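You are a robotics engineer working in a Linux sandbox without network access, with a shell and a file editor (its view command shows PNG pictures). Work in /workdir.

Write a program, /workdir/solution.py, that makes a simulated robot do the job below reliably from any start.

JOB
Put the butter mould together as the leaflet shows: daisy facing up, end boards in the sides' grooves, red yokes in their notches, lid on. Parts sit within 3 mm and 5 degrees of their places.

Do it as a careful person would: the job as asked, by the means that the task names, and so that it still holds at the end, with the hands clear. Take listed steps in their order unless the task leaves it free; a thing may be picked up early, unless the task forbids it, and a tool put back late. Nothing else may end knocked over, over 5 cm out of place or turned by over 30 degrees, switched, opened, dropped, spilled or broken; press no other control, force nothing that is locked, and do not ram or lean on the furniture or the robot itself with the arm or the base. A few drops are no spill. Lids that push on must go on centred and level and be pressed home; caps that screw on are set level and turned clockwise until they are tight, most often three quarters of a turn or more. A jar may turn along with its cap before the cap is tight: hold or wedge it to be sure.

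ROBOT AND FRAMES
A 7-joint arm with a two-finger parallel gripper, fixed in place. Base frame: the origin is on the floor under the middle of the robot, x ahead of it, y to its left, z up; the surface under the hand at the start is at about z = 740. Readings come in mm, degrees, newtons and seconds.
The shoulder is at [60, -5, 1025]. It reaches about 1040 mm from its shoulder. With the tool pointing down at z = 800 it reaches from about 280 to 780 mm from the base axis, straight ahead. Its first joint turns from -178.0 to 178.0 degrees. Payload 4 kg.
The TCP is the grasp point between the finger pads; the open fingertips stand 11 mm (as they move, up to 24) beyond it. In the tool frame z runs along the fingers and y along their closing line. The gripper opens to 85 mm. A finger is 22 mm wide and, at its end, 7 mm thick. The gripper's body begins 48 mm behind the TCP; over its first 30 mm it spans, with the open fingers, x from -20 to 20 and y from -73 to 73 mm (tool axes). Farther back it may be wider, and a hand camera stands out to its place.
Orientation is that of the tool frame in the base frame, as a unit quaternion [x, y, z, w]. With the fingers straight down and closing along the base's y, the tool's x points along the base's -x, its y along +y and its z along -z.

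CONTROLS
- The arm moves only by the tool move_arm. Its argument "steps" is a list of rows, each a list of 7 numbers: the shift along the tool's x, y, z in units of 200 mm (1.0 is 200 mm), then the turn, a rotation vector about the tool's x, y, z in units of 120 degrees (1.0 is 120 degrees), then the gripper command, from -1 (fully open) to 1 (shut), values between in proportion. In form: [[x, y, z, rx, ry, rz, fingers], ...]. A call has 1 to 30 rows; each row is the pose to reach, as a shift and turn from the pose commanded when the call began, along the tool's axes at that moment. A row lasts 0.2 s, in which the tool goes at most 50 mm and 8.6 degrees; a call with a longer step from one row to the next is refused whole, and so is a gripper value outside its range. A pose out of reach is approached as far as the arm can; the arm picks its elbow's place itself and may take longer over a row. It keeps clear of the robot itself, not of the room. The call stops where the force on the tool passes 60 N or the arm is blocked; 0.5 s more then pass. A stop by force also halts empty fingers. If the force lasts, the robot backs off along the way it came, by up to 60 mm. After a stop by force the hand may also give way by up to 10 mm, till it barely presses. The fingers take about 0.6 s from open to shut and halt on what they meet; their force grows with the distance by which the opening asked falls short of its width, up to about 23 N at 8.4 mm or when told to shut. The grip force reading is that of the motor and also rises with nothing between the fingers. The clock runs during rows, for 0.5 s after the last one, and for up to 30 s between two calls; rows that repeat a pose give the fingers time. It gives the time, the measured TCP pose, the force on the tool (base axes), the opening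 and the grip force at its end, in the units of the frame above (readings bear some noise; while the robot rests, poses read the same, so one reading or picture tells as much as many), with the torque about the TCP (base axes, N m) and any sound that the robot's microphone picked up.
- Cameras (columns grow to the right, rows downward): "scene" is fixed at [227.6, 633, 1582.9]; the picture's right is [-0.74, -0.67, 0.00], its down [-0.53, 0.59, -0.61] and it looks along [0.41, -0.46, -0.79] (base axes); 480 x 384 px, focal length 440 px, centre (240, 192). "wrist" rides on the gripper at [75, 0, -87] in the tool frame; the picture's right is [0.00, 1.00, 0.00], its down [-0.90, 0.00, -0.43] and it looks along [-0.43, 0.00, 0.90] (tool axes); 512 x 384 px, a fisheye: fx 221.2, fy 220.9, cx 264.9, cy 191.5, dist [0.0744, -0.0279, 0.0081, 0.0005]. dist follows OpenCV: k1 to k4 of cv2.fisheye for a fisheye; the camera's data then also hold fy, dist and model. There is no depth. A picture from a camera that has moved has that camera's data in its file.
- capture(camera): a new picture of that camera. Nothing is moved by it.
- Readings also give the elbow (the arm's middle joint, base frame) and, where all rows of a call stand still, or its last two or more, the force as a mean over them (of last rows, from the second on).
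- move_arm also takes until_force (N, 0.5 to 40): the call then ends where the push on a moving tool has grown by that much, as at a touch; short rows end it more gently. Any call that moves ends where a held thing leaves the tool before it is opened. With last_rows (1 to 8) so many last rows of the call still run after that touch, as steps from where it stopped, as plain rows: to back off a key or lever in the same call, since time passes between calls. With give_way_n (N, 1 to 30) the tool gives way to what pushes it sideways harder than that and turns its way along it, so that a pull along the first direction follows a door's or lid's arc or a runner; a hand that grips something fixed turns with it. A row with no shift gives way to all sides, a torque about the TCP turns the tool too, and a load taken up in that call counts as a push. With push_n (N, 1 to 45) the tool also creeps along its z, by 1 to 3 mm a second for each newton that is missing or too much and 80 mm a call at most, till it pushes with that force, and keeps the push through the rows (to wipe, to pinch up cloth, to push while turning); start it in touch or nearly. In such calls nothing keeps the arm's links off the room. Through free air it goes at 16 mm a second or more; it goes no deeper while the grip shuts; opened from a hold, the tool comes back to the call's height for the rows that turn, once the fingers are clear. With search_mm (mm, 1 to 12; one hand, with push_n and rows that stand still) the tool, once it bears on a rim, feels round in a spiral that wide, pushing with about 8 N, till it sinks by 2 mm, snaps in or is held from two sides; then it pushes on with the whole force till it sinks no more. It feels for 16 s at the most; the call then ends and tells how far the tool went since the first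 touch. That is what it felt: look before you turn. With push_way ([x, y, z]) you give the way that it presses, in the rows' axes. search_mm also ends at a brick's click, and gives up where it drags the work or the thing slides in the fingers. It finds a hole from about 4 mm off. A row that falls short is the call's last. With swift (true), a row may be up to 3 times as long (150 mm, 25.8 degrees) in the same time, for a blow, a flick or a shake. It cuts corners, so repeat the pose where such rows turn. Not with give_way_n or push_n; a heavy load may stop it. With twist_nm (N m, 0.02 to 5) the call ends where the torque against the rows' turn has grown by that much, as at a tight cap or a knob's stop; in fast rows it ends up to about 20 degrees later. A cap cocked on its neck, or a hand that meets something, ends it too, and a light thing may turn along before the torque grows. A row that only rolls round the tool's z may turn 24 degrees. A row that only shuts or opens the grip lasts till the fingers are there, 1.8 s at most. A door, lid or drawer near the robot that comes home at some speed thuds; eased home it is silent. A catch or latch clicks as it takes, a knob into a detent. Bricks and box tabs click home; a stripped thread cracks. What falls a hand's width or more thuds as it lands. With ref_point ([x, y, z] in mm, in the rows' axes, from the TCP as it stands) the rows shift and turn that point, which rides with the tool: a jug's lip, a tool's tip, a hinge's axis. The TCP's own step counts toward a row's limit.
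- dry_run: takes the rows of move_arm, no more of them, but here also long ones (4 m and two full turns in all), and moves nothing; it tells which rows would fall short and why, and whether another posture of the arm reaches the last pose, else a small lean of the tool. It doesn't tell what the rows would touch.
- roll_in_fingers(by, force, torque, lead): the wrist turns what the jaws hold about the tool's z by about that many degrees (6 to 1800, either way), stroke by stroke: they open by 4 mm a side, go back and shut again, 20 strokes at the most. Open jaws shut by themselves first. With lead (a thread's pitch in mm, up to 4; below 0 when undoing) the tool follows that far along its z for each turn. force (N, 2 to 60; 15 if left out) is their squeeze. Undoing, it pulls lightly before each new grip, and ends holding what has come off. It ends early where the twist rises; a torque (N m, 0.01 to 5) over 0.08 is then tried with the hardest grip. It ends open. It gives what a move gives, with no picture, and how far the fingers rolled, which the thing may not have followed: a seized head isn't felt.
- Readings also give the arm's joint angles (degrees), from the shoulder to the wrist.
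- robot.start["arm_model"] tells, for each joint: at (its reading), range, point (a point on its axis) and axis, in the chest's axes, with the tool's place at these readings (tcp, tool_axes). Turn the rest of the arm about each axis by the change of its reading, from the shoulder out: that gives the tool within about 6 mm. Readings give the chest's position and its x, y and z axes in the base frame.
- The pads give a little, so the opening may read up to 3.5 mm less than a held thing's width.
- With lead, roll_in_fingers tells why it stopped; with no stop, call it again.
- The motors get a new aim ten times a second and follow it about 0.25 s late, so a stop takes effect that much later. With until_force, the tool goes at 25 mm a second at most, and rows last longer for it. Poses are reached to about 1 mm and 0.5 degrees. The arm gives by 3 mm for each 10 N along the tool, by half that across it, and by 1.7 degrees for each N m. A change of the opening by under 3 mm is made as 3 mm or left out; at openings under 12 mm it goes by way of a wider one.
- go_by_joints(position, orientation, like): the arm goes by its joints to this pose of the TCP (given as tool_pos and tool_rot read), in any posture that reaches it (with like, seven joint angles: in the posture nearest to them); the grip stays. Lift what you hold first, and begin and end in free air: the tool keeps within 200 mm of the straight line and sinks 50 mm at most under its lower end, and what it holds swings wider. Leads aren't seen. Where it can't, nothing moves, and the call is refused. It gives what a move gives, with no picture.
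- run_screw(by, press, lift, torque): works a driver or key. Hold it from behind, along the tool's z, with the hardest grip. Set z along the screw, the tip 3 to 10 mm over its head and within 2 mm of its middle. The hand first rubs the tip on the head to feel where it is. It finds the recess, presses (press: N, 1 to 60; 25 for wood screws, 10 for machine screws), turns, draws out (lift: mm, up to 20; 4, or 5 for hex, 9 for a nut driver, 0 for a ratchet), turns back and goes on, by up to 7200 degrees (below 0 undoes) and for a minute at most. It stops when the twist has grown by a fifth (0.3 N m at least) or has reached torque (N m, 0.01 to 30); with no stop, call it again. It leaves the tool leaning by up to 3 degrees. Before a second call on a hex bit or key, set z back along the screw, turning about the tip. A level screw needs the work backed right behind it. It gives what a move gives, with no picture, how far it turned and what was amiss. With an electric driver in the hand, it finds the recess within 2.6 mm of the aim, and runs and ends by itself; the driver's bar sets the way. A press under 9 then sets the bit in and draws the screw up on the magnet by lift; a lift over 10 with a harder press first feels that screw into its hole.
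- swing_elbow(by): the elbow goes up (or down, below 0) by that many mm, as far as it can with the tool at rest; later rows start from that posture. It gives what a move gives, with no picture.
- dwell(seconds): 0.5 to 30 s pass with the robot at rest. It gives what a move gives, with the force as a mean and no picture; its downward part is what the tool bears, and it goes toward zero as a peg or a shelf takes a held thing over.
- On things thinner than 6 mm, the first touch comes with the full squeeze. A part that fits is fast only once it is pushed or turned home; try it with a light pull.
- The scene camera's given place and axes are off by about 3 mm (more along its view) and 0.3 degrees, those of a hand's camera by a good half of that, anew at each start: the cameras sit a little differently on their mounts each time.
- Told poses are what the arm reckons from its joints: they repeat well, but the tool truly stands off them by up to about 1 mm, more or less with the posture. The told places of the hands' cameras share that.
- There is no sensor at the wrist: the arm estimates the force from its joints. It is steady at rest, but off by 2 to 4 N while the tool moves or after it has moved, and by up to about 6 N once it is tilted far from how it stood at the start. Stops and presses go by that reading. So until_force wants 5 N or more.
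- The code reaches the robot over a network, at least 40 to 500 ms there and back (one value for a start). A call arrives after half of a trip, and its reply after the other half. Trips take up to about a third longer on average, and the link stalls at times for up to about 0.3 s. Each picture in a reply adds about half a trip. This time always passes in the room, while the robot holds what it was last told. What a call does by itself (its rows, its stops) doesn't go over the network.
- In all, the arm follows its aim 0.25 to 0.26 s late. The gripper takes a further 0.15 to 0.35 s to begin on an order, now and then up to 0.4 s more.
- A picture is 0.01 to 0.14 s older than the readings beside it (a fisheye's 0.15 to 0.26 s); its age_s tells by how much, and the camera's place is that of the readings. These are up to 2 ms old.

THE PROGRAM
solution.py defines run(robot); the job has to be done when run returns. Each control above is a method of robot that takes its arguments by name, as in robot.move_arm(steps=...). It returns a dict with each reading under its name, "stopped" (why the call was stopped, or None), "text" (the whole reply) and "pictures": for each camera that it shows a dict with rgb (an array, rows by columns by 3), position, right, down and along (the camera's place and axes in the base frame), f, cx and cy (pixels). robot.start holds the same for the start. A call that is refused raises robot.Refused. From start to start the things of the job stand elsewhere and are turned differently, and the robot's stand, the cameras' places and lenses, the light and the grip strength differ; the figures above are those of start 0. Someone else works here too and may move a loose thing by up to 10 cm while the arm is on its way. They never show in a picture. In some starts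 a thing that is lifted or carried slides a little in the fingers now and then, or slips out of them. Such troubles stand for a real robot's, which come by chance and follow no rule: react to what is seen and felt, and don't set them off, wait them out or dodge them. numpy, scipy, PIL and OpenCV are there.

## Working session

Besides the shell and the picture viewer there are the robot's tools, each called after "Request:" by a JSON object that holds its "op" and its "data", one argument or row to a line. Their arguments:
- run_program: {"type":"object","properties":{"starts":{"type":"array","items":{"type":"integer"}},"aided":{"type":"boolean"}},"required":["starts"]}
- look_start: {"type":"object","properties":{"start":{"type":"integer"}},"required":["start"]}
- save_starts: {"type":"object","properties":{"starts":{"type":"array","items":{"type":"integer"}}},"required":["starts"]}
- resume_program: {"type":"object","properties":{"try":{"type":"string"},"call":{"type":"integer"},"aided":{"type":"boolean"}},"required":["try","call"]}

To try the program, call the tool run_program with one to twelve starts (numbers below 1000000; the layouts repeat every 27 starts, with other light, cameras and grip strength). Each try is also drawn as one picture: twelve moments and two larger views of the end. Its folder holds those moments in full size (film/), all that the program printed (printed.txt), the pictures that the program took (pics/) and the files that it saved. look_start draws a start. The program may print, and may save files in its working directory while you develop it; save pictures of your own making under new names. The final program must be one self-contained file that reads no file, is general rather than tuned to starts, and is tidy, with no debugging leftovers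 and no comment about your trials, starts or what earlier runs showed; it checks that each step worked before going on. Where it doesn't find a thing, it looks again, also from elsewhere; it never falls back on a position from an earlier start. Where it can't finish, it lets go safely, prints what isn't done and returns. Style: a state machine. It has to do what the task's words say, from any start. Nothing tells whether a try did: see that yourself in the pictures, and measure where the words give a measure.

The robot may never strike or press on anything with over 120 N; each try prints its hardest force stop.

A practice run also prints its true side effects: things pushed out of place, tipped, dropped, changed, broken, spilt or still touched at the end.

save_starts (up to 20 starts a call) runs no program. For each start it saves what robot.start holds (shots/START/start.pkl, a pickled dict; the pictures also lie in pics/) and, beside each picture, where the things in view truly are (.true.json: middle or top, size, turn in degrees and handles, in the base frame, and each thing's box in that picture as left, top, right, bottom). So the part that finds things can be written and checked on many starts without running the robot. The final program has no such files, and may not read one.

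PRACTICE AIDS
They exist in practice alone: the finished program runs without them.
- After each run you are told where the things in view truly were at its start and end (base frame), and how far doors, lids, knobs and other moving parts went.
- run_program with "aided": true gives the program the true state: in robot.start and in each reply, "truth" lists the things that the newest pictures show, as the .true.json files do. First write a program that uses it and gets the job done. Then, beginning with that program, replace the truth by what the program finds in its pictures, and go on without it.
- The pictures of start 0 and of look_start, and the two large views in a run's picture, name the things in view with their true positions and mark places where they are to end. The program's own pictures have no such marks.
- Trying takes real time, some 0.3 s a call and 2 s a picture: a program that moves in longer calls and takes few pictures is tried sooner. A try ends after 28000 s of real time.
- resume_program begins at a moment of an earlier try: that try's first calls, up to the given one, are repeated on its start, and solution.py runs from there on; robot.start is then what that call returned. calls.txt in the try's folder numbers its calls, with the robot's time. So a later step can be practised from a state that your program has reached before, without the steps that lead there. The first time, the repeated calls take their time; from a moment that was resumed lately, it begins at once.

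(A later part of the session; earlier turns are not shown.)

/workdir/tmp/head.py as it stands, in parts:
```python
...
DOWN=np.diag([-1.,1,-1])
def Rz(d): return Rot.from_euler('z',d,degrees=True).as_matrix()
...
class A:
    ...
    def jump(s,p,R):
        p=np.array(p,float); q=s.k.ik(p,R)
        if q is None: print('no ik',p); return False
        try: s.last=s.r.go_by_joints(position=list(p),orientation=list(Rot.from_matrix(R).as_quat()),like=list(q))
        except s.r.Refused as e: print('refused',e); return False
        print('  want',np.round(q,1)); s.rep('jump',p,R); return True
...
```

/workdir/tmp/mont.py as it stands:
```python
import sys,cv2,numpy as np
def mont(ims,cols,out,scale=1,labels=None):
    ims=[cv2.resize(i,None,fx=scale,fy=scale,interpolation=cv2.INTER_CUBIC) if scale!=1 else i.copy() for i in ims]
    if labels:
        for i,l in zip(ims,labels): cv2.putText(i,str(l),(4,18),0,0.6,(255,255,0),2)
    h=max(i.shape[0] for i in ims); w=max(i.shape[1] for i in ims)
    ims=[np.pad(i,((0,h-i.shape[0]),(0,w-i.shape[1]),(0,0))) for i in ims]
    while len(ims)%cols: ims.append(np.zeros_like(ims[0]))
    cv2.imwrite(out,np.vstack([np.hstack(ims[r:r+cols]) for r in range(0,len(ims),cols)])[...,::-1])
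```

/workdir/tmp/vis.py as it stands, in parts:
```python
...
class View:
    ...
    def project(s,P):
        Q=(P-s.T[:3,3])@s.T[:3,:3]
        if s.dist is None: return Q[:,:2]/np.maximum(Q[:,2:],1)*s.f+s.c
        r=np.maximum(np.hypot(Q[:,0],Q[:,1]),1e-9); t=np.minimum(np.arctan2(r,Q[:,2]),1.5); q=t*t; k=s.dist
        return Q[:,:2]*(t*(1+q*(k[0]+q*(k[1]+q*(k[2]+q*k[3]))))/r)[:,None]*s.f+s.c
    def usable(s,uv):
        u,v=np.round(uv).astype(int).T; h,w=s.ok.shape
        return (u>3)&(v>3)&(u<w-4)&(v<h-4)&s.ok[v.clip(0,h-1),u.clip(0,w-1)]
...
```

Request:
{"op": "run_program", "data": {
  "starts": [2,8,11,15,21,26],
  "aided": true
}}

```text
start 2: the program ran to its end; ended at 35 s after 22 calls; force stops 0; side effects: none; picture: runs/006_start2/film.png
truly, at the start (base frame, mm): mould base middle [586.0, 168.0, 756.0], turned -156.0 degrees; daisy plate middle [500.0, -14.0, 747.0], turned -170.0 degrees; grooved side middle [630.0, 409.0, 776.0], turned -96.0 degrees; end board middle [632.0, -24.0, 771.0], turned -72.0 degrees; locking yoke middle [513.0, 312.0, 761.0], turned 159.0 degrees; grooved side middle [690.0, 402.0, 776.0], turned -96.0 degrees; end board middle [684.0, -7.0, 771.0], turned -72.0 degrees; locking yoke middle [358.0, 304.0, 761.0], turned -123.0 degrees; mould lid middle [780.0, -309.0, 764.0], turned 157.0 degrees; narrow drying stand middle [658.0, -16.0, 748.0], turned -72.0 degrees
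truly, at the end (base frame, mm): mould base middle [586.0, 168.0, 756.0], turned -156.0 degrees; daisy plate middle [500.0, -14.0, 747.0], turned -170.0 degrees; grooved side middle [630.0, 409.0, 776.0], turned -96.0 degrees; end board middle [632.0, -24.0, 771.0], turned -72.0 degrees; locking yoke middle [513.0, 312.0, 761.0], turned 159.0 degrees; grooved side middle [690.0, 402.0, 776.0], turned -96.0 degrees; end board middle [684.0, -7.0, 771.0], turned -72.0 degrees; locking yoke middle [358.0, 304.0, 761.0], turned -123.0 degrees; mould lid middle [780.0, -309.0, 764.0], turned 157.0 degrees; narrow drying stand middle [658.0, -16.0, 748.0], turned -72.0 degrees; leaflet middle [887.0, 146.0, 873.0], turned -79.0 degrees
  want [-25.2  17.7   0.   94.   -0.   68.3   0.2]
jump 7.9 [ 0.2  0.2 -0.3] 0.29 None [-23.2, 17.8, 2.8, 93.9, -1.2, 68.5, 1.2] [0.6, 0.5, -0.6] 85.1
go 11.1 [-1.2 -0.4 -1.1] 0.24 None [1.0, 18.4, -14.7, 93.9, 5.1, 68.3, -4.8] [-1.5, 0.7, -2.2] 85.1
go 13.4 [-0.6 -0.3  0.4] 0.41 None [28.4, 20.3, -29.6, 93.3, 10.5, 69.1, -9.8] [-0.8, 0.4, -0.8] 85.1
go 15.7 [ 0.1 -2.3 -1. ] 0.47 None [33.2, 50.3, -20.7, 39.5, 15.5, 92.4, -6.3] [0.2, -1.7, -0.6] 85.1
go 19.2 [-0.9  2.5  1.4] 0.58 None [5.1, 48.9, -15.6, 40.8, 11.8, 90.8, -5.6] [0.0, 0.7, -0.6] 85.1
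go 22.0 [ 0.4 -0.2  0.9] 0.39 None [-23.6, 49.3, -10.6, 39.5, 7.7, 91.7, -2.9] [0.4, -1.1, -1.1] 85.1
go 23.9 [-0.2 -1.2 -1.3] 0.47 None [-16.7, 43.1, -12.3, 75.5, 9.8, 62.5, -7.2] [-1.5, -0.5, -1.1] 85.1
dwell 25.1 [ 0.5 -0.8 -1.4] 0.39 None [-16.7, 43.3, -12.3, 75.2, 9.7, 62.7, -7.0] [-1.5, -0.5, 0.0] 85.1
go 26.8 [-0.2 -1.8 -0.3] 0.39 None [-16.8, 43.1, -12.3, 75.2, 9.7, 62.8, -6.9] [0.7, -0.1, -1.1] 85.1
go 27.7 [-0.3  0.7  0.5] 0.35 None [-17.0, 42.9, -12.7, 75.7, 9.5, 62.4, -6.5] [-0.1, 0.7, -2.1] 85.1
go 28.6 [ 0.5  0.  -0.8] 0.35 None [-17.0, 43.1, -12.7, 75.5, 9.5, 62.4, -6.4] [0.6, 0.6, -0.6] 85.1
go 29.5 [ 0.  -0.3  0.7] 0.62 None [-16.5, 42.8, -12.3, 75.7, 10.0, 62.3, -7.0] [0.2, 0.9, -1.1] 85.1
go 30.4 [-1.   0.2 -1. ] 0.26 None [-17.0, 43.0, -12.7, 75.7, 9.5, 62.3, -6.5] [-0.1, 0.8, -0.9] 85.1
go 31.6 [ 0.  -0.4  0.7] 0.26 None [-17.0, 43.3, -12.6, 75.8, 9.5, 61.9, -6.4] [1.3, 0.2, -0.2] 85.1
go 33.1 [ 1.   0.  -0.4] 0.33 None [-16.5, 43.9, -12.2, 75.6, 9.9, 61.6, -6.8] [0.0, 0.6, -2.0] 85.1
go 34.6 [-0.3  0.2 -0.1] 0.33 None [-17.2, 44.3, -13.5, 76.2, 11.0, 61.0, -7.6] [-0.9, -0.3, -0.5] 85.1
LEAF {'name': 'leaflet', 'centre': [887.0, 146.0, 873.0], 'size': [420.0, 193.0, 265.0], 'yaw': -79.0, 'tilt': 0, 'foot_top_z': [740.0, 1005.0]}

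start 8: the program ran to its end; ended at 39 s after 22 calls; force stops 0; side effects: none; picture: runs/006_start8/film.png
truly, at the start (base frame, mm): mould base middle [526.0, -24.0, 756.0], turned -88.0 degrees; daisy plate middle [585.0, -209.0, 747.0], turned 113.0 degrees; grooved side middle [732.0, 182.0, 776.0], turned -88.0 degrees; end board middle [716.0, -193.0, 771.0], turned -61.0 degrees; locking yoke middle [461.0, 133.0, 761.0], turned -12.0 degrees; grooved side middle [791.0, 184.0, 776.0], turned -88.0 degrees; end board middle [764.0, -166.0, 771.0], turned -61.0 degrees; locking yoke middle [583.0, 172.0, 761.0], turned 95.0 degrees; mould lid middle [753.0, -29.0, 764.0], turned 113.0 degrees
truly, at the end (base frame, mm): mould base middle [526.0, -24.0, 756.0], turned -88.0 degrees; daisy plate middle [585.0, -209.0, 747.0], turned 113.0 degrees; grooved side middle [732.0, 182.0, 776.0], turned -88.0 degrees; end board middle [716.0, -193.0, 771.0], turned -61.0 degrees; locking yoke middle [461.0, 133.0, 761.0], turned -12.0 degrees; grooved side middle [791.0, 184.0, 776.0], turned -88.0 degrees; end board middle [764.0, -166.0, 771.0], turned -61.0 degrees; locking yoke middle [583.0, 172.0, 761.0], turned 95.0 degrees; mould lid middle [753.0, -29.0, 764.0], turned 113.0 degrees; narrow drying stand middle [740.0, -179.0, 748.0], turned -61.0 degrees; leaflet middle [950.0, -61.0, 873.0], turned -91.0 degrees; wide drying stand middle [761.0, 183.0, 748.0], turned -88.0 degrees
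  want [-25.2  17.7   0.   94.   -0.   68.3   0.2]
jump 7.8 [-0.  -0.1  0.1] 0.18 None [-23.2, 17.5, 2.6, 94.2, -0.8, 68.2, 0.8] [1.1, -0.2, -0.2] 85.1
go 11.3 [-0.  -0.3  0.9] 0.24 None [0.5, 18.5, -15.2, 93.6, 5.0, 68.5, -4.9] [0.6, -0.7, -0.7] 85.1
go 14.3 [-2.1 -0.  -0.1] 0.3 None [28.4, 20.5, -29.9, 93.2, 10.8, 69.4, -10.4] [1.0, -0.5, 1.1] 85.1
go 16.9 [-0.   0.   0.1] 0.39 None [33.1, 50.2, -21.2, 39.6, 15.7, 92.1, -6.4] [0.5, -1.0, 0.1] 85.1
go 20.8 [-0.1  1.8  1.2] 0.5 None [5.2, 49.3, -15.8, 40.0, 12.2, 91.4, -5.4] [1.1, -0.1, -0.4] 85.1
go 24.0 [-0.1 -1.2 -1.1] 0.62 None [-23.9, 49.7, -11.2, 39.1, 8.1, 92.0, -3.1] [1.6, 0.2, -0.6] 85.1
go 27.1 [ 1.1 -2.  -0.6] 0.47 None [-17.0, 43.2, -12.9, 75.2, 10.3, 62.6, -7.2] [1.1, -0.8, -0.5] 85.1
dwell 28.5 [ 1.2 -1.9 -0.6] 0.47 None [-17.0, 43.2, -12.9, 75.2, 10.3, 62.6, -7.3] [1.3, -0.9, -0.6] 85.1
go 29.5 [-0.4 -0.4 -0.7] 0.21 None [-17.3, 43.2, -13.2, 75.3, 10.0, 62.7, -6.9] [1.1, -1.3, -0.8] 85.1
go 30.6 [0.3 0.5 0.6] 0.21 None [-17.2, 43.1, -13.2, 75.2, 10.0, 62.9, -7.0] [1.4, -1.1, -0.2] 85.1
go 31.8 [-0.5 -0.9  0.1] 0.35 None [-17.2, 42.9, -13.0, 75.7, 10.0, 62.4, -7.4] [1.5, 0.2, -0.1] 85.1
go 32.9 [ 0.2  0.8 -0.3] 0.17 None [-17.0, 43.1, -13.1, 75.5, 10.1, 62.5, -7.1] [1.9, -0.2, -1.0] 85.1
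go 34.1 [ 0.5 -1.1 -0.3] 0.13 None [-17.2, 43.1, -13.1, 75.4, 10.1, 62.5, -7.0] [1.8, 0.3, 0.2] 85.1
go 35.7 [0.  0.5 0.9] 0.39 None [-17.2, 43.6, -13.2, 75.2, 10.0, 62.6, -6.6] [0.4, -0.1, -0.5] 85.1
go 37.5 [-0.1  0.  -1. ] 0.21 None [-17.0, 43.7, -12.9, 76.3, 10.2, 61.0, -7.3] [1.4, -0.3, -0.2] 85.1
go 39.0 [-0.3  0.1  0. ] 0.23 None [-16.9, 44.0, -12.8, 76.6, 10.3, 60.4, -7.3] [1.5, -1.0, 0.2] 85.1
LEAF {'name': 'leaflet', 'centre': [950.0, -61.0, 873.0], 'size': [420.0, 193.0, 265.0], 'yaw': -91.0, 'tilt': 0, 'foot_top_z': [740.0, 1005.0]}

start 11: the program ran to its end; ended at 37 s after 22 calls; force stops 0; side effects: none; picture: runs/006_start11/film.png
truly, at the start (base frame, mm): mould base middle [693.0, 103.0, 756.0], turned 164.0 degrees; daisy plate middle [510.0, -53.0, 747.0], turned 72.0 degrees; grooved side middle [629.0, 340.0, 776.0], turned -83.0 degrees; end board middle [745.0, -64.0, 771.0], turned -71.0 degrees; locking yoke middle [496.0, 76.0, 761.0], turned -172.0 degrees; grooved side middle [689.0, 347.0, 776.0], turned -83.0 degrees; end board middle [797.0, -46.0, 771.0], turned -71.0 degrees; locking yoke middle [442.0, 156.0, 761.0], turned -47.0 degrees; mould lid middle [589.0, -251.0, 764.0], turned -175.0 degrees
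truly, at the end (base frame, mm): mould base middle [693.0, 103.0, 756.0], turned 164.0 degrees; daisy plate middle [510.0, -53.0, 747.0], turned 72.0 degrees; grooved side middle [629.0, 340.0, 776.0], turned -83.0 degrees; end board middle [745.0, -64.0, 771.0], turned -71.0 degrees; locking yoke middle [496.0, 76.0, 761.0], turned -172.0 degrees; grooved side middle [689.0, 347.0, 776.0], turned -83.0 degrees; end board middle [797.0, -46.0, 771.0], turned -71.0 degrees; locking yoke middle [442.0, 156.0, 761.0], turned -47.0 degrees; mould lid middle [589.0, -251.0, 764.0], turned -175.0 degrees; narrow drying stand middle [771.0, -55.0, 748.0], turned -71.0 degrees; leaflet middle [978.0, 149.0, 873.0], turned -91.0 degrees
  want [-25.2  17.7   0.   94.   -0.   68.3   0.2]
jump 7.6 [-0.   0.1 -0.3] 0.29 None [-25.3, 17.7, -0.3, 94.0, 0.3, 68.3, -0.3] [-0.1, -0.4, 0.9] 85.2
go 10.8 [-1.1 -0.6  1. ] 0.26 None [0.3, 18.3, -15.3, 93.8, 4.9, 68.4, -4.8] [1.1, 1.0, 1.1] 85.2
go 13.5 [-1.4 -0.7  0.5] 0.33 None [28.0, 20.2, -30.1, 93.5, 10.7, 69.0, -10.1] [1.1, -0.2, 2.7] 85.2
go 16.6 [1.  0.5 0.2] 0.34 None [33.4, 50.6, -21.1, 38.6, 15.9, 92.8, -6.5] [1.7, -0.6, 1.3] 85.2
go 20.3 [0.8 1.  0.9] 0.16 None [5.1, 49.9, -16.0, 39.0, 12.3, 92.3, -5.1] [0.0, 0.1, 2.0] 85.2
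go 23.4 [ 0.8 -1.  -0.7] 0.38 None [-23.8, 49.2, -11.0, 40.1, 8.1, 91.0, -3.1] [0.7, 0.4, 1.7] 85.2
go 26.2 [ 0.2 -0.5 -1.6] 0.26 None [-16.9, 43.2, -12.8, 75.4, 10.0, 62.5, -7.1] [1.3, -0.3, 2.3] 85.2
dwell 27.5 [ 0.3 -0.6 -1.3] 0.26 None [-16.9, 43.2, -12.8, 75.4, 10.0, 62.5, -7.1] [1.3, -0.4, 2.3] 85.2
go 28.4 [-0.1  0.5  0.6] 0.23 None [-16.8, 43.0, -12.8, 75.4, 10.0, 62.7, -7.2] [1.2, -0.3, 2.1] 85.2
go 29.4 [ 0.1  0.6 -0.6] 0.47 None [-17.4, 43.0, -13.1, 75.7, 9.5, 62.2, -6.7] [1.6, -0.9, 2.6] 85.2
go 30.3 [ 0.2 -1.2  0.2] 0.26 None [-17.0, 43.1, -12.7, 75.3, 10.0, 62.8, -7.0] [2.2, 0.4, 1.9] 85.2
go 31.3 [0.  0.8 0.5] 0.37 None [-16.7, 43.1, -12.7, 75.3, 10.0, 62.8, -7.3] [1.1, -0.4, 1.5] 85.2
go 32.2 [ 0.2  0.  -0.2] 0.41 None [-17.3, 43.1, -13.1, 75.4, 9.7, 62.5, -6.4] [0.0, -0.1, 1.7] 85.2
go 33.8 [-1.  -0.1 -0.4] 0.26 None [-17.3, 43.3, -13.0, 76.0, 9.8, 61.7, -6.5] [-0.3, 0.0, 2.0] 85.2
go 35.3 [-0.1 -0.1  0.2] 0.24 None [-16.8, 43.8, -12.6, 76.0, 10.2, 61.4, -6.9] [0.8, 0.5, 2.5] 85.2
go 36.9 [ 0.5 -0.2  0.1] 0.24 None [-16.7, 44.2, -12.5, 76.2, 10.2, 60.8, -7.0] [0.2, 0.3, 1.9] 85.2
LEAF {'name': 'leaflet', 'centre': [978.0, 149.0, 873.0], 'size': [420.0, 193.0, 265.0], 'yaw': -91.0, 'tilt': 0, 'foot_top_z': [740.0, 1005.0]}

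start 15: the program ran to its end; ended at 38 s after 22 calls; force stops 0; side effects: none; picture: runs/006_start15/film.png
truly, at the start (base frame, mm): mould base middle [740.0, 156.0, 756.0], turned -143.0 degrees; daisy plate middle [520.0, 24.0, 747.0], turned -80.0 degrees; grooved side middle [647.0, 401.0, 776.0], turned -68.0 degrees; end board middle [644.0, -20.0, 771.0], turned -88.0 degrees; locking yoke middle [514.0, 413.0, 761.0], turned -136.0 degrees; grooved side middle [703.0, 424.0, 776.0], turned -68.0 degrees; end board middle [699.0, -18.0, 771.0], turned -88.0 degrees; locking yoke middle [470.0, 189.0, 761.0], turned -167.0 degrees; mould lid middle [725.0, -163.0, 764.0], turned -107.0 degrees
truly, at the end (base frame, mm): mould base middle [740.0, 156.0, 756.0], turned -143.0 degrees; daisy plate middle [520.0, 24.0, 747.0], turned -80.0 degrees; grooved side middle [647.0, 401.0, 776.0], turned -68.0 degrees; end board middle [644.0, -20.0, 771.0], turned -88.0 degrees; locking yoke middle [514.0, 413.0, 761.0], turned -136.0 degrees; grooved side middle [703.0, 424.0, 776.0], turned -68.0 degrees; end board middle [699.0, -18.0, 771.0], turned -88.0 degrees; locking yoke middle [470.0, 189.0, 761.0], turned -167.0 degrees; mould lid middle [725.0, -163.0, 764.0], turned -107.0 degrees; narrow drying stand middle [672.0, -19.0, 748.0], turned -88.0 degrees
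  want [-25.2  17.7   0.   94.    0.   68.3   0.2]
jump 7.3 [-0.3 -0.1  0.5] 0.26 None [-24.2, 17.5, 1.6, 94.1, -0.8, 68.2, 1.1] [0.5, 1.6, -0.2] 85.2
go 10.8 [ 1.  -1.1 -1.4] 0.17 None [1.8, 18.7, -13.4, 93.6, 4.7, 68.4, -4.4] [0.1, -1.0, -1.4] 85.2
go 13.5 [-1.2  0.8 -0.3] 0.65 None [28.3, 20.9, -30.5, 92.8, 11.5, 69.8, -11.5] [-0.8, 0.3, -0.3] 85.2
go 16.8 [1.2 1.2 1.4] 0.61 None [33.0, 50.5, -21.9, 38.8, 16.2, 92.5, -6.2] [0.2, -0.6, -0.3] 85.2
go 20.6 [-1.1  0.3 -0.3] 0.52 None [4.5, 49.0, -16.6, 41.2, 12.5, 90.6, -5.6] [-0.4, -0.2, -0.4] 85.2
go 23.7 [-0.8 -0.1 -1.3] 0.32 None [-23.1, 49.3, -9.2, 39.7, 6.9, 91.7, -2.6] [-0.2, 0.4, -0.2] 85.2
go 26.8 [ 0.9 -1.  -0.6] 0.27 None [-17.3, 43.3, -13.2, 75.1, 10.2, 62.9, -7.4] [-0.9, -0.3, -0.4] 85.2
dwell 28.1 [ 0.9 -1.2 -0.7] 0.27 None [-17.3, 43.3, -13.2, 75.1, 10.2, 62.9, -7.4] [-0.9, -0.3, -0.2] 85.2
go 29.1 [0.  0.8 0.3] 0.21 None [-17.1, 43.1, -13.3, 75.3, 10.3, 62.8, -7.3] [0.2, -1.8, -0.4] 85.2
go 30.1 [-0.2 -0.5  0.7] 0.27 None [-17.5, 43.0, -13.4, 75.6, 10.1, 62.4, -7.2] [-0.6, 0.5, -1.4] 85.2
go 31.1 [ 0.3  0.2 -0.9] 0.27 None [-17.4, 43.2, -13.4, 75.5, 10.1, 62.4, -7.2] [0.5, 1.0, -0.8] 85.2
go 32.1 [ 0.  -0.2  0.4] 0.33 None [-17.1, 43.3, -13.3, 75.0, 10.4, 63.2, -7.0] [0.7, 0.0, -0.6] 85.2
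go 33.1 [-0.2  0.5  0.5] 0.33 None [-17.4, 43.0, -13.5, 75.5, 10.2, 62.5, -6.9] [0.0, 0.1, 0.6] 85.2
go 34.8 [ 0.1 -0.6 -0.9] 0.42 None [-17.0, 43.7, -13.2, 75.3, 10.5, 62.4, -7.1] [-0.3, 0.4, -1.4] 85.2
go 36.2 [ 0.2 -0.1  0.6] 0.31 None [-17.3, 43.7, -13.3, 76.1, 10.3, 61.2, -6.9] [-0.4, -0.2, -1.0] 85.2
go 37.8 [-0.1  0.2 -0.6] 0.65 None [-17.0, 43.8, -12.9, 77.2, 10.5, 59.7, -7.7] [-0.3, 0.8, -0.1] 85.2
LEAF {'name': 'leaflet', 'centre': [994.0, 238.0, 873.0], 'size': [420.0, 193.0, 265.0], 'yaw': -82.0, 'tilt': 0, 'foot_top_z': [740.0, 1005.0]}

start 21: the program ran to its end; ended at 31 s after 22 calls; force stops 0; side effects: none; picture: runs/006_start21/film.png
truly, at the start (base frame, mm): mould base middle [712.0, 38.0, 756.0], turned 130.0 degrees; daisy plate middle [457.0, 115.0, 747.0], turned 14.0 degrees; grooved side middle [626.0, 335.0, 776.0], turned -89.0 degrees; end board middle [639.0, -164.0, 771.0], turned -99.0 degrees; locking yoke middle [432.0, 350.0, 761.0], turned 173.0 degrees; grooved side middle [686.0, 336.0, 776.0], turned -89.0 degrees; end board middle [693.0, -173.0, 771.0], turned -99.0 degrees; locking yoke middle [508.0, 227.0, 761.0], turned 156.0 degrees; mould lid middle [763.0, -383.0, 764.0], turned 152.0 degrees
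truly, at the end (base frame, mm): mould base middle [712.0, 38.0, 756.0], turned 130.0 degrees; daisy plate middle [457.0, 115.0, 747.0], turned 14.0 degrees; grooved side middle [626.0, 335.0, 776.0], turned -89.0 degrees; end board middle [639.0, -164.0, 771.0], turned -99.0 degrees; locking yoke middle [432.0, 350.0, 761.0], turned 173.0 degrees; grooved side middle [686.0, 336.0, 776.0], turned -89.0 degrees; end board middle [693.0, -173.0, 771.0], turned -99.0 degrees; locking yoke middle [508.0, 227.0, 761.0], turned 156.0 degrees; mould lid middle [763.0, -383.0, 764.0], turned 152.0 degrees; narrow drying stand middle [666.0, -169.0, 748.0], turned -99.0 degrees; leaflet middle [985.0, -94.0, 873.0], turned -93.0 degrees
  want [-25.2  17.7   0.   94.   -0.   68.3   0.2]
jump 7.0 [-0.1 -0.3 -0.3] 0.12 None [-24.2, 17.6, 1.3, 94.1, -0.4, 68.2, 0.6] [2.0, -0.6, -0.6] 85.3
go 9.1 [-0.   2.   0.7] 0.4 None [1.9, 18.7, -13.9, 93.1, 4.9, 69.1, -4.8] [1.2, 1.1, -2.0] 85.3
go 11.9 [ 1.7 -1.7 -0.3] 0.44 None [28.7, 20.1, -28.6, 93.5, 10.3, 68.8, -10.0] [2.5, 1.9, -0.1] 85.3
go 14.5 [-0.6  1.4  0.9] 0.27 None [33.5, 50.5, -21.7, 38.9, 16.5, 92.7, -6.7] [2.5, 1.9, 0.3] 85.3
go 16.9 [-0.4 -0.2  0.6] 0.27 None [4.5, 49.4, -16.7, 40.2, 12.4, 91.5, -5.0] [1.7, 2.0, -1.3] 85.3
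go 19.4 [-1.3 -0.   0.9] 0.12 None [-23.1, 48.7, -9.1, 40.5, 6.9, 91.0, -3.0] [3.1, 1.3, -0.4] 85.3
go 21.1 [-0.4  0.1 -0.7] 0.39 None [-16.9, 43.2, -12.9, 75.3, 10.3, 62.9, -7.6] [1.0, -0.2, -0.2] 85.3
dwell 22.2 [ 0.1 -0.3 -0.6] 0.46 None [-17.0, 43.2, -13.0, 75.2, 10.2, 62.9, -7.5] [1.4, 0.1, -0.4] 85.3
go 23.7 [ 0.  -0.2 -1.1] 0.27 None [-17.3, 43.1, -13.2, 75.6, 10.1, 62.3, -7.0] [1.6, -0.6, 0.5] 85.3
go 24.5 [ 0.1 -0.1  0.3] 0.33 None [-17.3, 43.0, -13.2, 75.6, 10.1, 62.4, -7.0] [2.2, 0.0, 0.1] 85.3
go 25.2 [ 0.1 -0.2  0.4] 0.5 None [-17.2, 42.9, -13.1, 75.6, 10.0, 62.4, -7.5] [1.6, 0.4, 0.3] 85.3
go 26.0 [-0.2  0.2 -0.9] 0.37 None [-17.2, 43.4, -13.2, 74.9, 10.0, 63.1, -7.0] [2.3, 0.6, -0.4] 85.3
go 26.9 [ 0.  -0.2  0.6] 0.47 None [-17.3, 43.0, -13.3, 75.5, 10.2, 62.5, -6.6] [2.1, 0.4, -0.5] 85.3
go 28.2 [-0.4  0.4  0.5] 0.37 None [-17.1, 43.6, -13.1, 75.3, 10.0, 62.5, -7.0] [1.7, 0.7, 0.1] 85.3
go 29.6 [ 0.3 -1.  -0.9] 0.29 None [-17.2, 43.8, -12.9, 76.2, 10.2, 61.0, -7.1] [1.6, 2.4, -1.2] 85.3
go 30.8 [-0.4  0.4  0.3] 0.21 None [-17.0, 44.0, -12.9, 76.7, 10.3, 60.4, -7.3] [2.8, 1.2, -0.7] 85.3
LEAF {'name': 'leaflet', 'centre': [985.0, -94.0, 873.0], 'size': [420.0, 193.0, 265.0], 'yaw': -93.0, 'tilt': 0, 'foot_top_z': [740.0, 1005.0]}

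start 26: the program ran to its end; ended at 32 s after 22 calls; force stops 0; side effects: none; picture: runs/006_start26/film.png
truly, at the start (base frame, mm): mould base middle [713.0, 127.0, 756.0], turned -116.0 degrees; daisy plate middle [544.0, 88.0, 747.0], turned -120.0 degrees; grooved side middle [732.0, 419.0, 776.0], turned -103.0 degrees; end board middle [563.0, -73.0, 771.0], turned -76.0 degrees; locking yoke middle [526.0, 307.0, 761.0], turned 47.0 degrees; grooved side middle [791.0, 405.0, 776.0], turned -103.0 degrees; end board middle [616.0, -60.0, 771.0], turned -76.0 degrees; locking yoke middle [586.0, 454.0, 761.0], turned -8.0 degrees; mould lid middle [580.0, -234.0, 764.0], turned 61.0 degrees; narrow drying stand middle [589.0, -67.0, 748.0], turned -76.0 degrees
truly, at the end (base frame, mm): mould base middle [713.0, 127.0, 756.0], turned -116.0 degrees; daisy plate middle [544.0, 88.0, 747.0], turned -120.0 degrees; grooved side middle [732.0, 419.0, 776.0], turned -103.0 degrees; end board middle [563.0, -73.0, 771.0], turned -76.0 degrees; locking yoke middle [526.0, 307.0, 761.0], turned 47.0 degrees; grooved side middle [791.0, 405.0, 776.0], turned -103.0 degrees; end board middle [616.0, -60.0, 771.0], turned -76.0 degrees; locking yoke middle [586.0, 454.0, 761.0], turned -8.0 degrees; mould lid middle [580.0, -234.0, 764.0], turned 61.0 degrees; narrow drying stand middle [589.0, -67.0, 748.0], turned -76.0 degrees; leaflet middle [942.0, 55.0, 873.0], turned -97.0 degrees
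  want [-25.2  17.7   0.   94.   -0.   68.3   0.2]
jump 7.8 [0.6 0.1 0.2] 0.23 None [-23.1, 17.7, 2.5, 93.9, -0.7, 68.4, 0.8] [0.5, 0.0, -0.6] 85.2
go 9.9 [-0.4  0.5  0.7] 0.34 None [0.9, 18.6, -14.9, 93.5, 5.0, 68.7, -5.1] [1.1, 0.2, -0.8] 85.2
go 12.7 [-0.4 -1.7  0. ] 0.33 None [28.3, 20.3, -29.7, 93.4, 10.8, 69.2, -10.1] [0.1, -0.1, -0.8] 85.2
go 14.8 [-0.3  0.2  0.4] 0.27 None [33.5, 50.1, -20.9, 39.7, 15.9, 92.0, -6.4] [-1.1, -1.0, -0.6] 85.2
go 17.9 [-1.2  0.9 -1.5] 0.35 None [4.8, 49.5, -15.9, 40.3, 11.8, 91.4, -5.2] [-0.3, 1.1, -0.5] 85.2
go 20.5 [-0.2 -0.5  0.2] 0.31 None [-23.5, 49.4, -10.2, 39.4, 7.5, 91.9, -3.2] [0.3, 1.9, -1.2] 85.2
go 22.9 [ 0.1 -1.9 -0.7] 0.32 None [-17.6, 43.4, -13.8, 75.0, 10.8, 63.0, -7.5] [0.6, 0.4, -0.8] 85.2
dwell 24.0 [ 0.2 -2.1 -0.2] 0.32 None [-17.6, 43.4, -13.8, 75.0, 10.8, 63.0, -7.5] [0.9, 0.8, -0.8] 85.2
go 25.5 [ 0.   1.8 -1.1] 0.32 None [-17.6, 43.1, -14.0, 75.8, 10.5, 62.2, -7.6] [-0.3, 0.4, -1.1] 85.2
go 26.3 [-0.1 -1.1  1. ] 0.12 None [-17.6, 43.1, -13.8, 75.2, 10.7, 62.9, -7.5] [-0.4, 0.8, -1.0] 85.2
go 27.1 [ 0.   0.7 -0.8] 0.32 None [-17.3, 43.3, -13.7, 75.3, 10.8, 62.8, -7.7] [-0.6, 0.8, -1.5] 85.2
go 27.8 [-0.1 -0.9  0.5] 0.37 None [-17.8, 43.1, -14.1, 75.5, 10.6, 62.5, -6.9] [-0.5, 0.6, -1.7] 85.2
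go 28.6 [0.  0.9 0.3] 0.31 None [-17.6, 43.1, -14.0, 75.5, 10.6, 62.5, -7.1] [-0.1, 0.2, -1.6] 85.2
go 29.9 [-0.2  0.2 -1.1] 0.43 None [-17.2, 43.7, -13.6, 75.6, 10.8, 62.1, -7.8] [0.6, 0.1, -1.3] 85.2
go 31.1 [-0.3 -0.7  0.7] 0.44 None [-17.8, 43.7, -13.9, 76.3, 10.7, 61.1, -7.0] [-0.4, -0.6, -0.8] 85.2
go 32.5 [ 0.  -0.3 -0.4] 0.38 None [-17.2, 44.3, -13.4, 76.3, 10.9, 60.7, -7.8] [-0.8, 0.1, 0.1] 85.2
LEAF {'name': 'leaflet', 'centre': [942.0, 55.0, 873.0], 'size': [420.0, 193.0, 265.0], 'yaw': -97.0, 'tilt': 0, 'foot_top_z': [740.0, 1005.0]}
```

```bash
cd /workdir; mkdir -p data; for s in 2 8 11 15 21 26; do cp runs/006_start$s/shots.pkl data/survey$s.pkl; done; cp runs/005_start0/shots.pkl data/close0.pkl; cat tmp/head.py > solution.py; cat >> solution.py <<'E'
def run(robot):
    a=A(robot); f=open('log.txt','w')
    a.jump(np.array([560,-100,880.]),Rz(180)@DOWN)
    p0=a.p; R0=a.R; cmd=np.zeros(3)
    def do(tag,d,n=1,hold=0,**k):
        nonlocal cmd
        d=np.array(d,float); t=a.last['t']
        rows=[list(d*i/n/200)+[0,0,0,-1] for i in range(1,n+1)]; rows+=rows[-1:]*hold
        a.last=robot.move_arm(steps=rows,**k); cmd=cmd+d
        print(tag,np.round(R0.T@(a.p-p0)-cmd,1),np.round(Rot.from_matrix(R0.T@a.R).as_rotvec(degrees=True),1),a.last['wrist_force'],round(a.last['t']-t,1),file=f)
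    for i in range(5): do('zero',[0,0,0])
    for i in range(3): do('zero10',[0,0,0],10)
    for i in range(6): do('y.02',[0,.02,0])
    for i in range(8): do('y.1',[0,.1,0])
    for i in range(8): do('y.3',[0,.3,0])
    for i in range(6): do('y-.3',[0,-.3,0])
    for i in range(6): do('z1',[0,0,1])
    for i in range(6): do('z1hold',[0,0,1],1,10)
    for i in range(6): do('z3slow',[0,0,3],30)
    for i in range(5): do('z5',[0,0,5],1)
    for i in range(5): do('z5uf',[0,0,5],5,until_force=8)
    f.close()
E
```

```text
(no output)
```

Request:
{"op": "run_program", "data": {
  "starts": [0]
}}

```text
start 0: the program ran to its end; ended at 114 s after 65 calls; force stops 0; side effects: none; picture: runs/007_start0/film.png
truly, at the start (base frame, mm): mould base middle [676.0, 174.0, 756.0], turned -180.0 degrees; daisy plate middle [409.0, 216.0, 747.0], turned -127.0 degrees; grooved side middle [657.0, 442.0, 776.0], turned -81.0 degrees; end board middle [710.0, 46.0, 771.0], turned -125.0 degrees; locking yoke middle [557.0, 411.0, 761.0], turned 85.0 degrees; grooved side middle [716.0, 452.0, 776.0], turned -81.0 degrees; end board middle [755.0, 14.0, 771.0], turned -125.0 degrees; locking yoke middle [398.0, 346.0, 761.0], turned 57.0 degrees; mould lid middle [446.0, -46.0, 764.0], turned 143.0 degrees; narrow drying stand middle [733.0, 30.0, 748.0], turned -125.0 degrees
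truly, at the end (base frame, mm): mould base middle [676.0, 174.0, 756.0], turned -180.0 degrees; daisy plate middle [409.0, 216.0, 747.0], turned -127.0 degrees; grooved side middle [657.0, 442.0, 776.0], turned -81.0 degrees; end board middle [710.0, 46.0, 771.0], turned -125.0 degrees; locking yoke middle [557.0, 411.0, 761.0], turned 85.0 degrees; grooved side middle [716.0, 452.0, 776.0], turned -81.0 degrees; end board middle [755.0, 14.0, 771.0], turned -125.0 degrees; locking yoke middle [398.0, 346.0, 761.0], turned 57.0 degrees; mould lid middle [446.0, -46.0, 764.0], turned 143.0 degrees; narrow drying stand middle [733.0, 30.0, 748.0], turned -125.0 degrees
  want [-11.5  36.2   0.   87.6   0.   56.2  11.5]
jump 8.2 [-0.7  0.3 -0.1] 0.28 None [-11.6, 36.2, -0.5, 87.5, 0.5, 56.4, 11.1] [1.7, 1.4, 0.9] 85.3
```

```bash
cd /workdir; cat runs/007_start0/log.txt
```

```text
zero [ 0.1  0.  -0.2] [0. 0. 0.] [1.8, 1.3, 0.9] 0.8
zero [ 0.1  0.  -0.1] [0. 0. 0.] [1.7, 1.4, 0.9] 0.8
zero [ 0.1  0.  -0.1] [0. 0. 0.] [1.7, 1.4, 0.9] 0.8
zero [ 0.1  0.  -0.1] [0. 0. 0.] [1.8, 1.4, 0.9] 0.8
zero [ 0.1  0.  -0.1] [0. 0. 0.] [1.7, 1.4, 0.9] 0.7
zero10 [ 0.1  0.  -0.1] [0. 0. 0.] [1.7, 1.4, 0.9] 2.6
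zero10 [ 0.1  0.  -0.1] [0. 0. 0.] [1.7, 1.4, 0.9] 2.6
zero10 [ 0.1  0.  -0.1] [0. 0. 0.] [1.9, 1.4, 0.9] 2.6
y.02 [ 0.1 -0.  -0.1] [0. 0. 0.] [1.9, 1.4, 0.9] 0.7
y.02 [ 0.1 -0.  -0.1] [0. 0. 0.] [1.8, 1.3, 0.9] 0.8
y.02 [ 0.1 -0.1 -0.1] [0. 0. 0.] [1.8, 1.4, 0.9] 0.8
y.02 [ 0.1 -0.1 -0.1] [0. 0. 0.] [1.9, 1.3, 0.9] 0.8
y.02 [ 0.1 -0.1 -0.1] [0. 0. 0.] [1.8, 1.4, 0.9] 0.7
y.02 [ 0.1 -0.1 -0.1] [0. 0. 0.] [1.8, 1.4, 0.9] 0.8
y.1 [ 0.1 -0.2 -0.1] [0. 0. 0.] [1.8, 1.4, 0.9] 0.8
y.1 [ 0.1 -0.3 -0.1] [0. 0. 0.] [1.9, 1.4, 0.9] 0.8
y.1 [ 1.   0.7 -0.6] [0. 0. 0.] [0.6, 2.4, 1.1] 0.8
y.1 [ 0.9  0.5 -0.5] [0. 0. 0.] [0.6, 2.3, 1.1] 0.7
y.1 [ 0.9  0.4 -0.5] [0. 0. 0.] [0.6, 2.4, 1.0] 0.8
y.1 [ 1.   0.3 -0.5] [0. 0. 0.] [0.6, 2.4, 1.1] 0.8
y.1 [ 0.9  0.2 -0.5] [0. 0. 0.] [0.6, 2.3, 1.1] 0.8
y.1 [ 0.9  0.1 -0.5] [0. 0. 0.] [0.6, 2.4, 1.1] 0.7
y.3 [ 1.  -0.2 -0.5] [0. 0. 0.] [0.6, 2.4, 1.1] 0.8
y.3 [ 0.9 -0.5 -0.5] [0. 0. 0.] [0.7, 2.3, 1.1] 0.8
y.3 [ 0.9  0.6 -0.5] [0. 0. 0.] [0.1, 1.4, 0.3] 0.8
y.3 [ 0.8  0.2 -0.4] [0. 0. 0.] [0.2, 1.3, 0.3] 0.7
y.3 [ 0.8 -0.1 -0.4] [0. 0. 0.] [0.1, 1.4, 0.2] 0.8
y.3 [ 0.8 -0.4 -0.4] [0. 0. 0.] [0.1, 1.3, 0.3] 0.8
y.3 [ 1.   0.7 -0.5] [-0.   0.1  0. ] [0.1, 2.0, 0.6] 0.8
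y.3 [ 0.9  0.3 -0.4] [0. 0. 0.] [0.1, 2.0, 0.6] 0.7
y-.3 [ 0.9  0.6 -0.4] [0. 0. 0.] [0.1, 2.0, 0.4] 0.8
y-.3 [ 0.7 -0.4 -0.4] [0. 0. 0.] [1.0, 1.9, -0.3] 0.8
y-.3 [ 0.7 -0.  -0.6] [0. 0. 0.] [0.9, 1.9, -0.2] 0.8
y-.3 [ 0.7  0.3 -0.5] [0. 0. 0.] [0.9, 1.9, -0.2] 0.7
y-.3 [ 0.7  0.6 -0.5] [0. 0. 0.] [0.9, 1.9, -0.2] 0.8
y-.3 [ 0.7  0.9 -0.5] [0. 0. 0.] [0.9, 1.9, -0.2] 0.8
z1 [0.2 0.1 0.3] [0. 0. 0.] [1.0, -0.3, 2.4] 0.8
z1 [ 0.4 -0.  -0.2] [0. 0. 0.] [1.5, -1.1, 2.1] 0.7
z1 [0.6 0.1 0. ] [0. 0. 0.] [2.3, -0.6, 2.1] 0.8
z1 [0.5 0.3 0.2] [0. 0. 0.] [2.4, 0.2, 1.8] 0.8
z1 [0.5 0.2 0.2] [0. 0. 0.] [1.1, 0.4, 3.1] 0.8
z1 [0.4 0.2 0.3] [0. 0. 0.] [1.5, -0.3, 2.9] 0.7
z1hold [0.4 0.2 0.3] [0. 0. 0.] [0.6, -1.2, 1.9] 2.8
z1hold [0.4 0.2 0. ] [0. 0. 0.] [2.1, -0.4, 1.1] 2.8
z1hold [0.3 0.1 0.2] [0. 0. 0.] [1.7, -1.0, 1.6] 2.8
z1hold [0.2 0.2 0.3] [0. 0. 0.] [1.8, -1.7, 1.4] 2.7
z1hold [0.6 0.4 0.1] [0. 0. 0.] [1.3, -2.0, 1.6] 2.8
z1hold [0.4 0.4 0.2] [0. 0. 0.] [0.9, -1.6, 3.0] 2.8
z3slow [0.3 0.4 0.3] [0. 0. 0.] [0.4, -1.9, 1.8] 6.6
z3slow [0.5 0.3 0.3] [0. 0. 0.] [0.0, -2.4, 2.9] 6.5
z3slow [0.4 0.5 0.1] [0. 0. 0.] [-0.6, -0.9, 1.5] 6.6
z3slow [0.3 0.4 0. ] [0. 0. 0.] [-0.4, 0.1, 1.1] 6.6
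z3slow [ 1.1 -0.3  0.1] [0. 0. 0.] [-1.1, 2.0, 2.9] 6.6
z3slow [ 1.1 -0.2 -0. ] [0. 0. 0.] [0.8, 0.8, 3.0] 6.5
z5 [0.6 0.5 0.1] [0. 0. 0.] [0.8, -0.5, 1.7] 0.8
z5 [ 1.2  0.1 -0.5] [0. 0. 0.] [-0.6, 0.1, 1.2] 0.8
z5 [ 1.7 -0.  -0.3] [-0.   0.1  0. ] [0.3, -0.8, 2.0] 0.8
z5 [-0.1 -0.   0.5] [0. 0. 0.] [-0.9, -2.4, 0.6] 0.7
z5 [ 1.1 -0.  -0.2] [-0.   0.1  0. ] [-0.1, -0.6, 1.0] 0.8
z5uf [ 1.  -0.  -0.1] [0. 0. 0.] [0.3, 0.0, 1.5] 1.6
z5uf [0.9 0.2 0.1] [0. 0. 0.] [-0.6, -0.8, 1.8] 1.6
z5uf [ 1.5  0.2 -0. ] [0. 0. 0.] [-0.6, 1.2, 1.2] 1.5
z5uf [ 0.9  0.2 -0.1] [0. 0. 0.] [-0.2, -1.5, 1.5] 1.6
z5uf [ 0.7  0.1 -0.4] [0. 0. 0.] [0.7, -0.3, 1.6] 1.6
```

```bash
cd /workdir; cat tmp/head.py > solution.py; cat >> solution.py <<'E'
def pose(p,R):
    T=np.eye(4); T[:3,:3]=R; T[:3,3]=p; return T
def tw(d): return pose(d[:3],Rot.from_rotvec(d[3:],degrees=True).as_matrix())
def lg(T): return np.r_[T[:3,3],Rot.from_matrix(T[:3,:3]).as_rotvec(degrees=True)]
def run(robot):
    np.set_printoptions(precision=2,suppress=True)
    a=A(robot); f=open('log.txt','w'); inv=np.linalg.inv; rng=np.random.default_rng(0)
    T0=pose([620,100,900.],Rz(140)@DOWN); a.jump(T0[:3,3],T0[:3,:3]); cmd=T0.copy()
    def do(path):
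        nonlocal cmd
        a.last=robot.move_arm(steps=[list(lg(inv(cmd)@T)/[200,200,200,120,120,120])+[-1] for T in path]); cmd=path[-1]
        return lg(inv(cmd)@pose(a.p,a.R))
    for tag,pre,hold in (('direct',[],3),('z2.2r1.1',[[0,0,-2.2,0,0,1.1]]*2,3),('z2.2r1.1 nohold',[[0,0,-2.2,0,0,1.1]]*2,0),('z5r2',[[0,0,-5,0,0,2]]*2,3),
        ('r then z2.2',[[0,0,-4.4,0,0,1.5]]*2+[[0,0,-2.2,0,0,0]]*2,3),('r then z1x3',[[0,0,-5.2,0,0,1.5]]*2+[[0,0,-3,0,0,0]]*2+[[0,0,-2,0,0,0],[0,0,-1,0,0,0]],3),('z20',[[0,0,-20,0,0,2]]*2,6)):
        E=[]
        for i in range(10):
            T=T0@tw(rng.normal(size=6)*[.5,.5,.5,.2,.2,.2])
            E.append(do([T@tw(np.array(d,float)) for d in pre]+[T]*(1+hold)))
        print(tag,'mean',np.mean(E,0),'sd',np.std(E,0),'\n    x',np.array(E)[:,0].round(1),'y',np.array(E)[:,1].round(1),file=f)
    f.close()
E
```

```text
(no output)
```

Request:
{"op": "run_program", "data": {
  "starts": [0]
}}

```text
start 0: the program ran to its end; ended at 137 s after 71 calls; force stops 0; side effects: none; picture: runs/008_start0/film.png
truly, at the start (base frame, mm): mould base middle [676.0, 174.0, 756.0], turned -180.0 degrees; daisy plate middle [409.0, 216.0, 747.0], turned -127.0 degrees; grooved side middle [657.0, 442.0, 776.0], turned -81.0 degrees; end board middle [710.0, 46.0, 771.0], turned -125.0 degrees; locking yoke middle [557.0, 411.0, 761.0], turned 85.0 degrees; grooved side middle [716.0, 452.0, 776.0], turned -81.0 degrees; end board middle [755.0, 14.0, 771.0], turned -125.0 degrees; locking yoke middle [398.0, 346.0, 761.0], turned 57.0 degrees; mould lid middle [446.0, -46.0, 764.0], turned 143.0 degrees; narrow drying stand middle [733.0, 30.0, 748.0], turned -125.0 degrees
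truly, at the end (base frame, mm): mould base middle [676.0, 174.0, 756.0], turned -180.0 degrees; daisy plate middle [409.0, 216.0, 747.0], turned -127.0 degrees; grooved side middle [657.0, 442.0, 776.0], turned -81.0 degrees; end board middle [710.0, 46.0, 771.0], turned -125.0 degrees; locking yoke middle [557.0, 411.0, 761.0], turned 85.0 degrees; grooved side middle [716.0, 452.0, 776.0], turned -81.0 degrees; end board middle [755.0, 14.0, 771.0], turned -125.0 degrees; locking yoke middle [398.0, 346.0, 761.0], turned 57.0 degrees; mould lid middle [446.0, -46.0, 764.0], turned 143.0 degrees; narrow drying stand middle [733.0, 30.0, 748.0], turned -125.0 degrees; leaflet middle [928.0, 273.0, 873.0], turned -93.0 degrees; wide drying stand middle [687.0, 447.0, 748.0], turned -81.0 degrees
  want [ 10.  42.   0.  72.   0.  66. -50.]
jump 5.2 [-0.2  0.5 -0.6] 0.23 None [10.8, 42.0, 1.4, 72.1, -1.0, 66.0, -49.1] [0.9, 0.1, -0.7] 85.3
```

```bash
cd /workdir; cat runs/008_start0/log.txt
```

```text
direct mean [ 0.09 -0.22 -0.06  0.    0.07 -0.06] sd [0.28 0.26 0.35 0.19 0.15 0.14] 
    x [-0.4  0.3 -0.1 -0.3  0.4  0.4  0.1  0.2 -0.1  0.4] y [-0.  -0.5 -0.1 -0.7  0.2  0.  -0.  -0.2 -0.4 -0.4]
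z2.2r1.1 mean [-0.09 -0.51 -0.1   0.01  0.    0.03] sd [0.21 0.22 0.19 0.14 0.12 0.06] 
    x [-0.  -0.2  0.1  0.2 -0.2 -0.3 -0.4  0.2 -0.  -0.3] y [-0.1 -0.7 -0.5 -0.4 -1.  -0.7 -0.6 -0.3 -0.3 -0.5]
z2.2r1.1 nohold mean [-0.06 -0.47 -0.03 -0.02 -0.02  0.07] sd [0.34 0.24 0.2  0.07 0.13 0.1 ] 
    x [ 0.3 -0.1 -0.7 -0.5  0.1  0.2 -0.4  0.2  0.2  0.1] y [-0.6 -0.3 -0.5 -0.6 -0.7 -0.4  0.  -0.6 -0.2 -0.8]
z5r2 mean [ 0.08 -0.39 -0.08  0.04  0.03  0.05] sd [0.25 0.23 0.3  0.09 0.17 0.14] 
    x [ 0.3  0.3  0.1 -0.2 -0.1  0.5  0.2 -0.2 -0.3  0.2] y [-0.5 -0.8 -0.3 -0.5 -0.4 -0.1 -0.1 -0.5 -0.5 -0.1]
r then z2.2 mean [ 0.11 -0.34 -0.2  -0.04  0.03  0.05] sd [0.23 0.26 0.29 0.13 0.15 0.12] 
    x [ 0.5 -0.1 -0.1 -0.   0.  -0.3  0.5  0.2  0.2  0.2] y [-0.4  0.1 -0.4 -0.4 -0.8  0.  -0.4 -0.3 -0.2 -0.6]
r then z1x3 mean [ 0.31 -0.43 -0.28 -0.05 -0.01  0.02] sd [0.2  0.23 0.33 0.11 0.13 0.1 ] 
    x [-0.1  0.3  0.6  0.2  0.1  0.3  0.6  0.3  0.3  0.4] y [-0.6 -0.8 -0.3 -0.3 -0.7 -0.6 -0.4 -0.2  0.  -0.4]
z20 mean [ 0.02 -0.19 -0.14  0.05  0.03  0.02] sd [0.23 0.27 0.25 0.09 0.12 0.13] 
    x [ 0.2  0.3  0.  -0.3  0.1  0.1  0.2 -0.2  0.  -0.4] y [-0.6  0.3 -0.4 -0.3 -0.1 -0.2  0.1  0.1 -0.5 -0.4]
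```

```bash
cd /workdir
cd tmp; cat > hull.py <<'E'
import pickle
from vis import *
from mont import mont
out=[]
xs=np.arange(220,930,2.5); ys=np.arange(-520,700,2.5)
G=np.stack(np.meshgrid(xs,ys,indexing='ij'),-1)
for s in (8,21):
    S=pickle.load(open(f'../data/survey{s}.pkl','rb')); V=[View(x[1]) for x in S]
    if s==21: mont([v.rgb for v in V[1:]],3,'b.png')
    for z in (745,760,790):
        free=0; warm=0; n=0; red=0
        for v in V:
            uv=v.project(np.c_[G.reshape(-1,2),np.full(G[...,0].size,z)]); ok=v.usable(uv).reshape(G.shape[:2]); uv=uv.reshape(G.shape).astype(np.float32)
            im=cv2.remap(v.img,uv[...,0],uv[...,1],cv2.INTER_LINEAR); w=(im[...,0]-im[...,2])/(im.sum(2)+15)
            free=np.maximum(free,ok*(w<-.01)); warm=warm+ok*(w>.13); n=n+ok; red=red+ok*(im[...,0]-im[...,1]>2.6*np.maximum(im[...,1]-im[...,2],6))
        out.append((np.dstack([warm/np.maximum(n,1)*(1-free),(warm-red).clip(0)/np.maximum(n,1)*(1-free),free*.6])*255).astype(np.uint8))
mont(out,3,'a.png')
E
python3 hull.py
```

```text
(no output)
```

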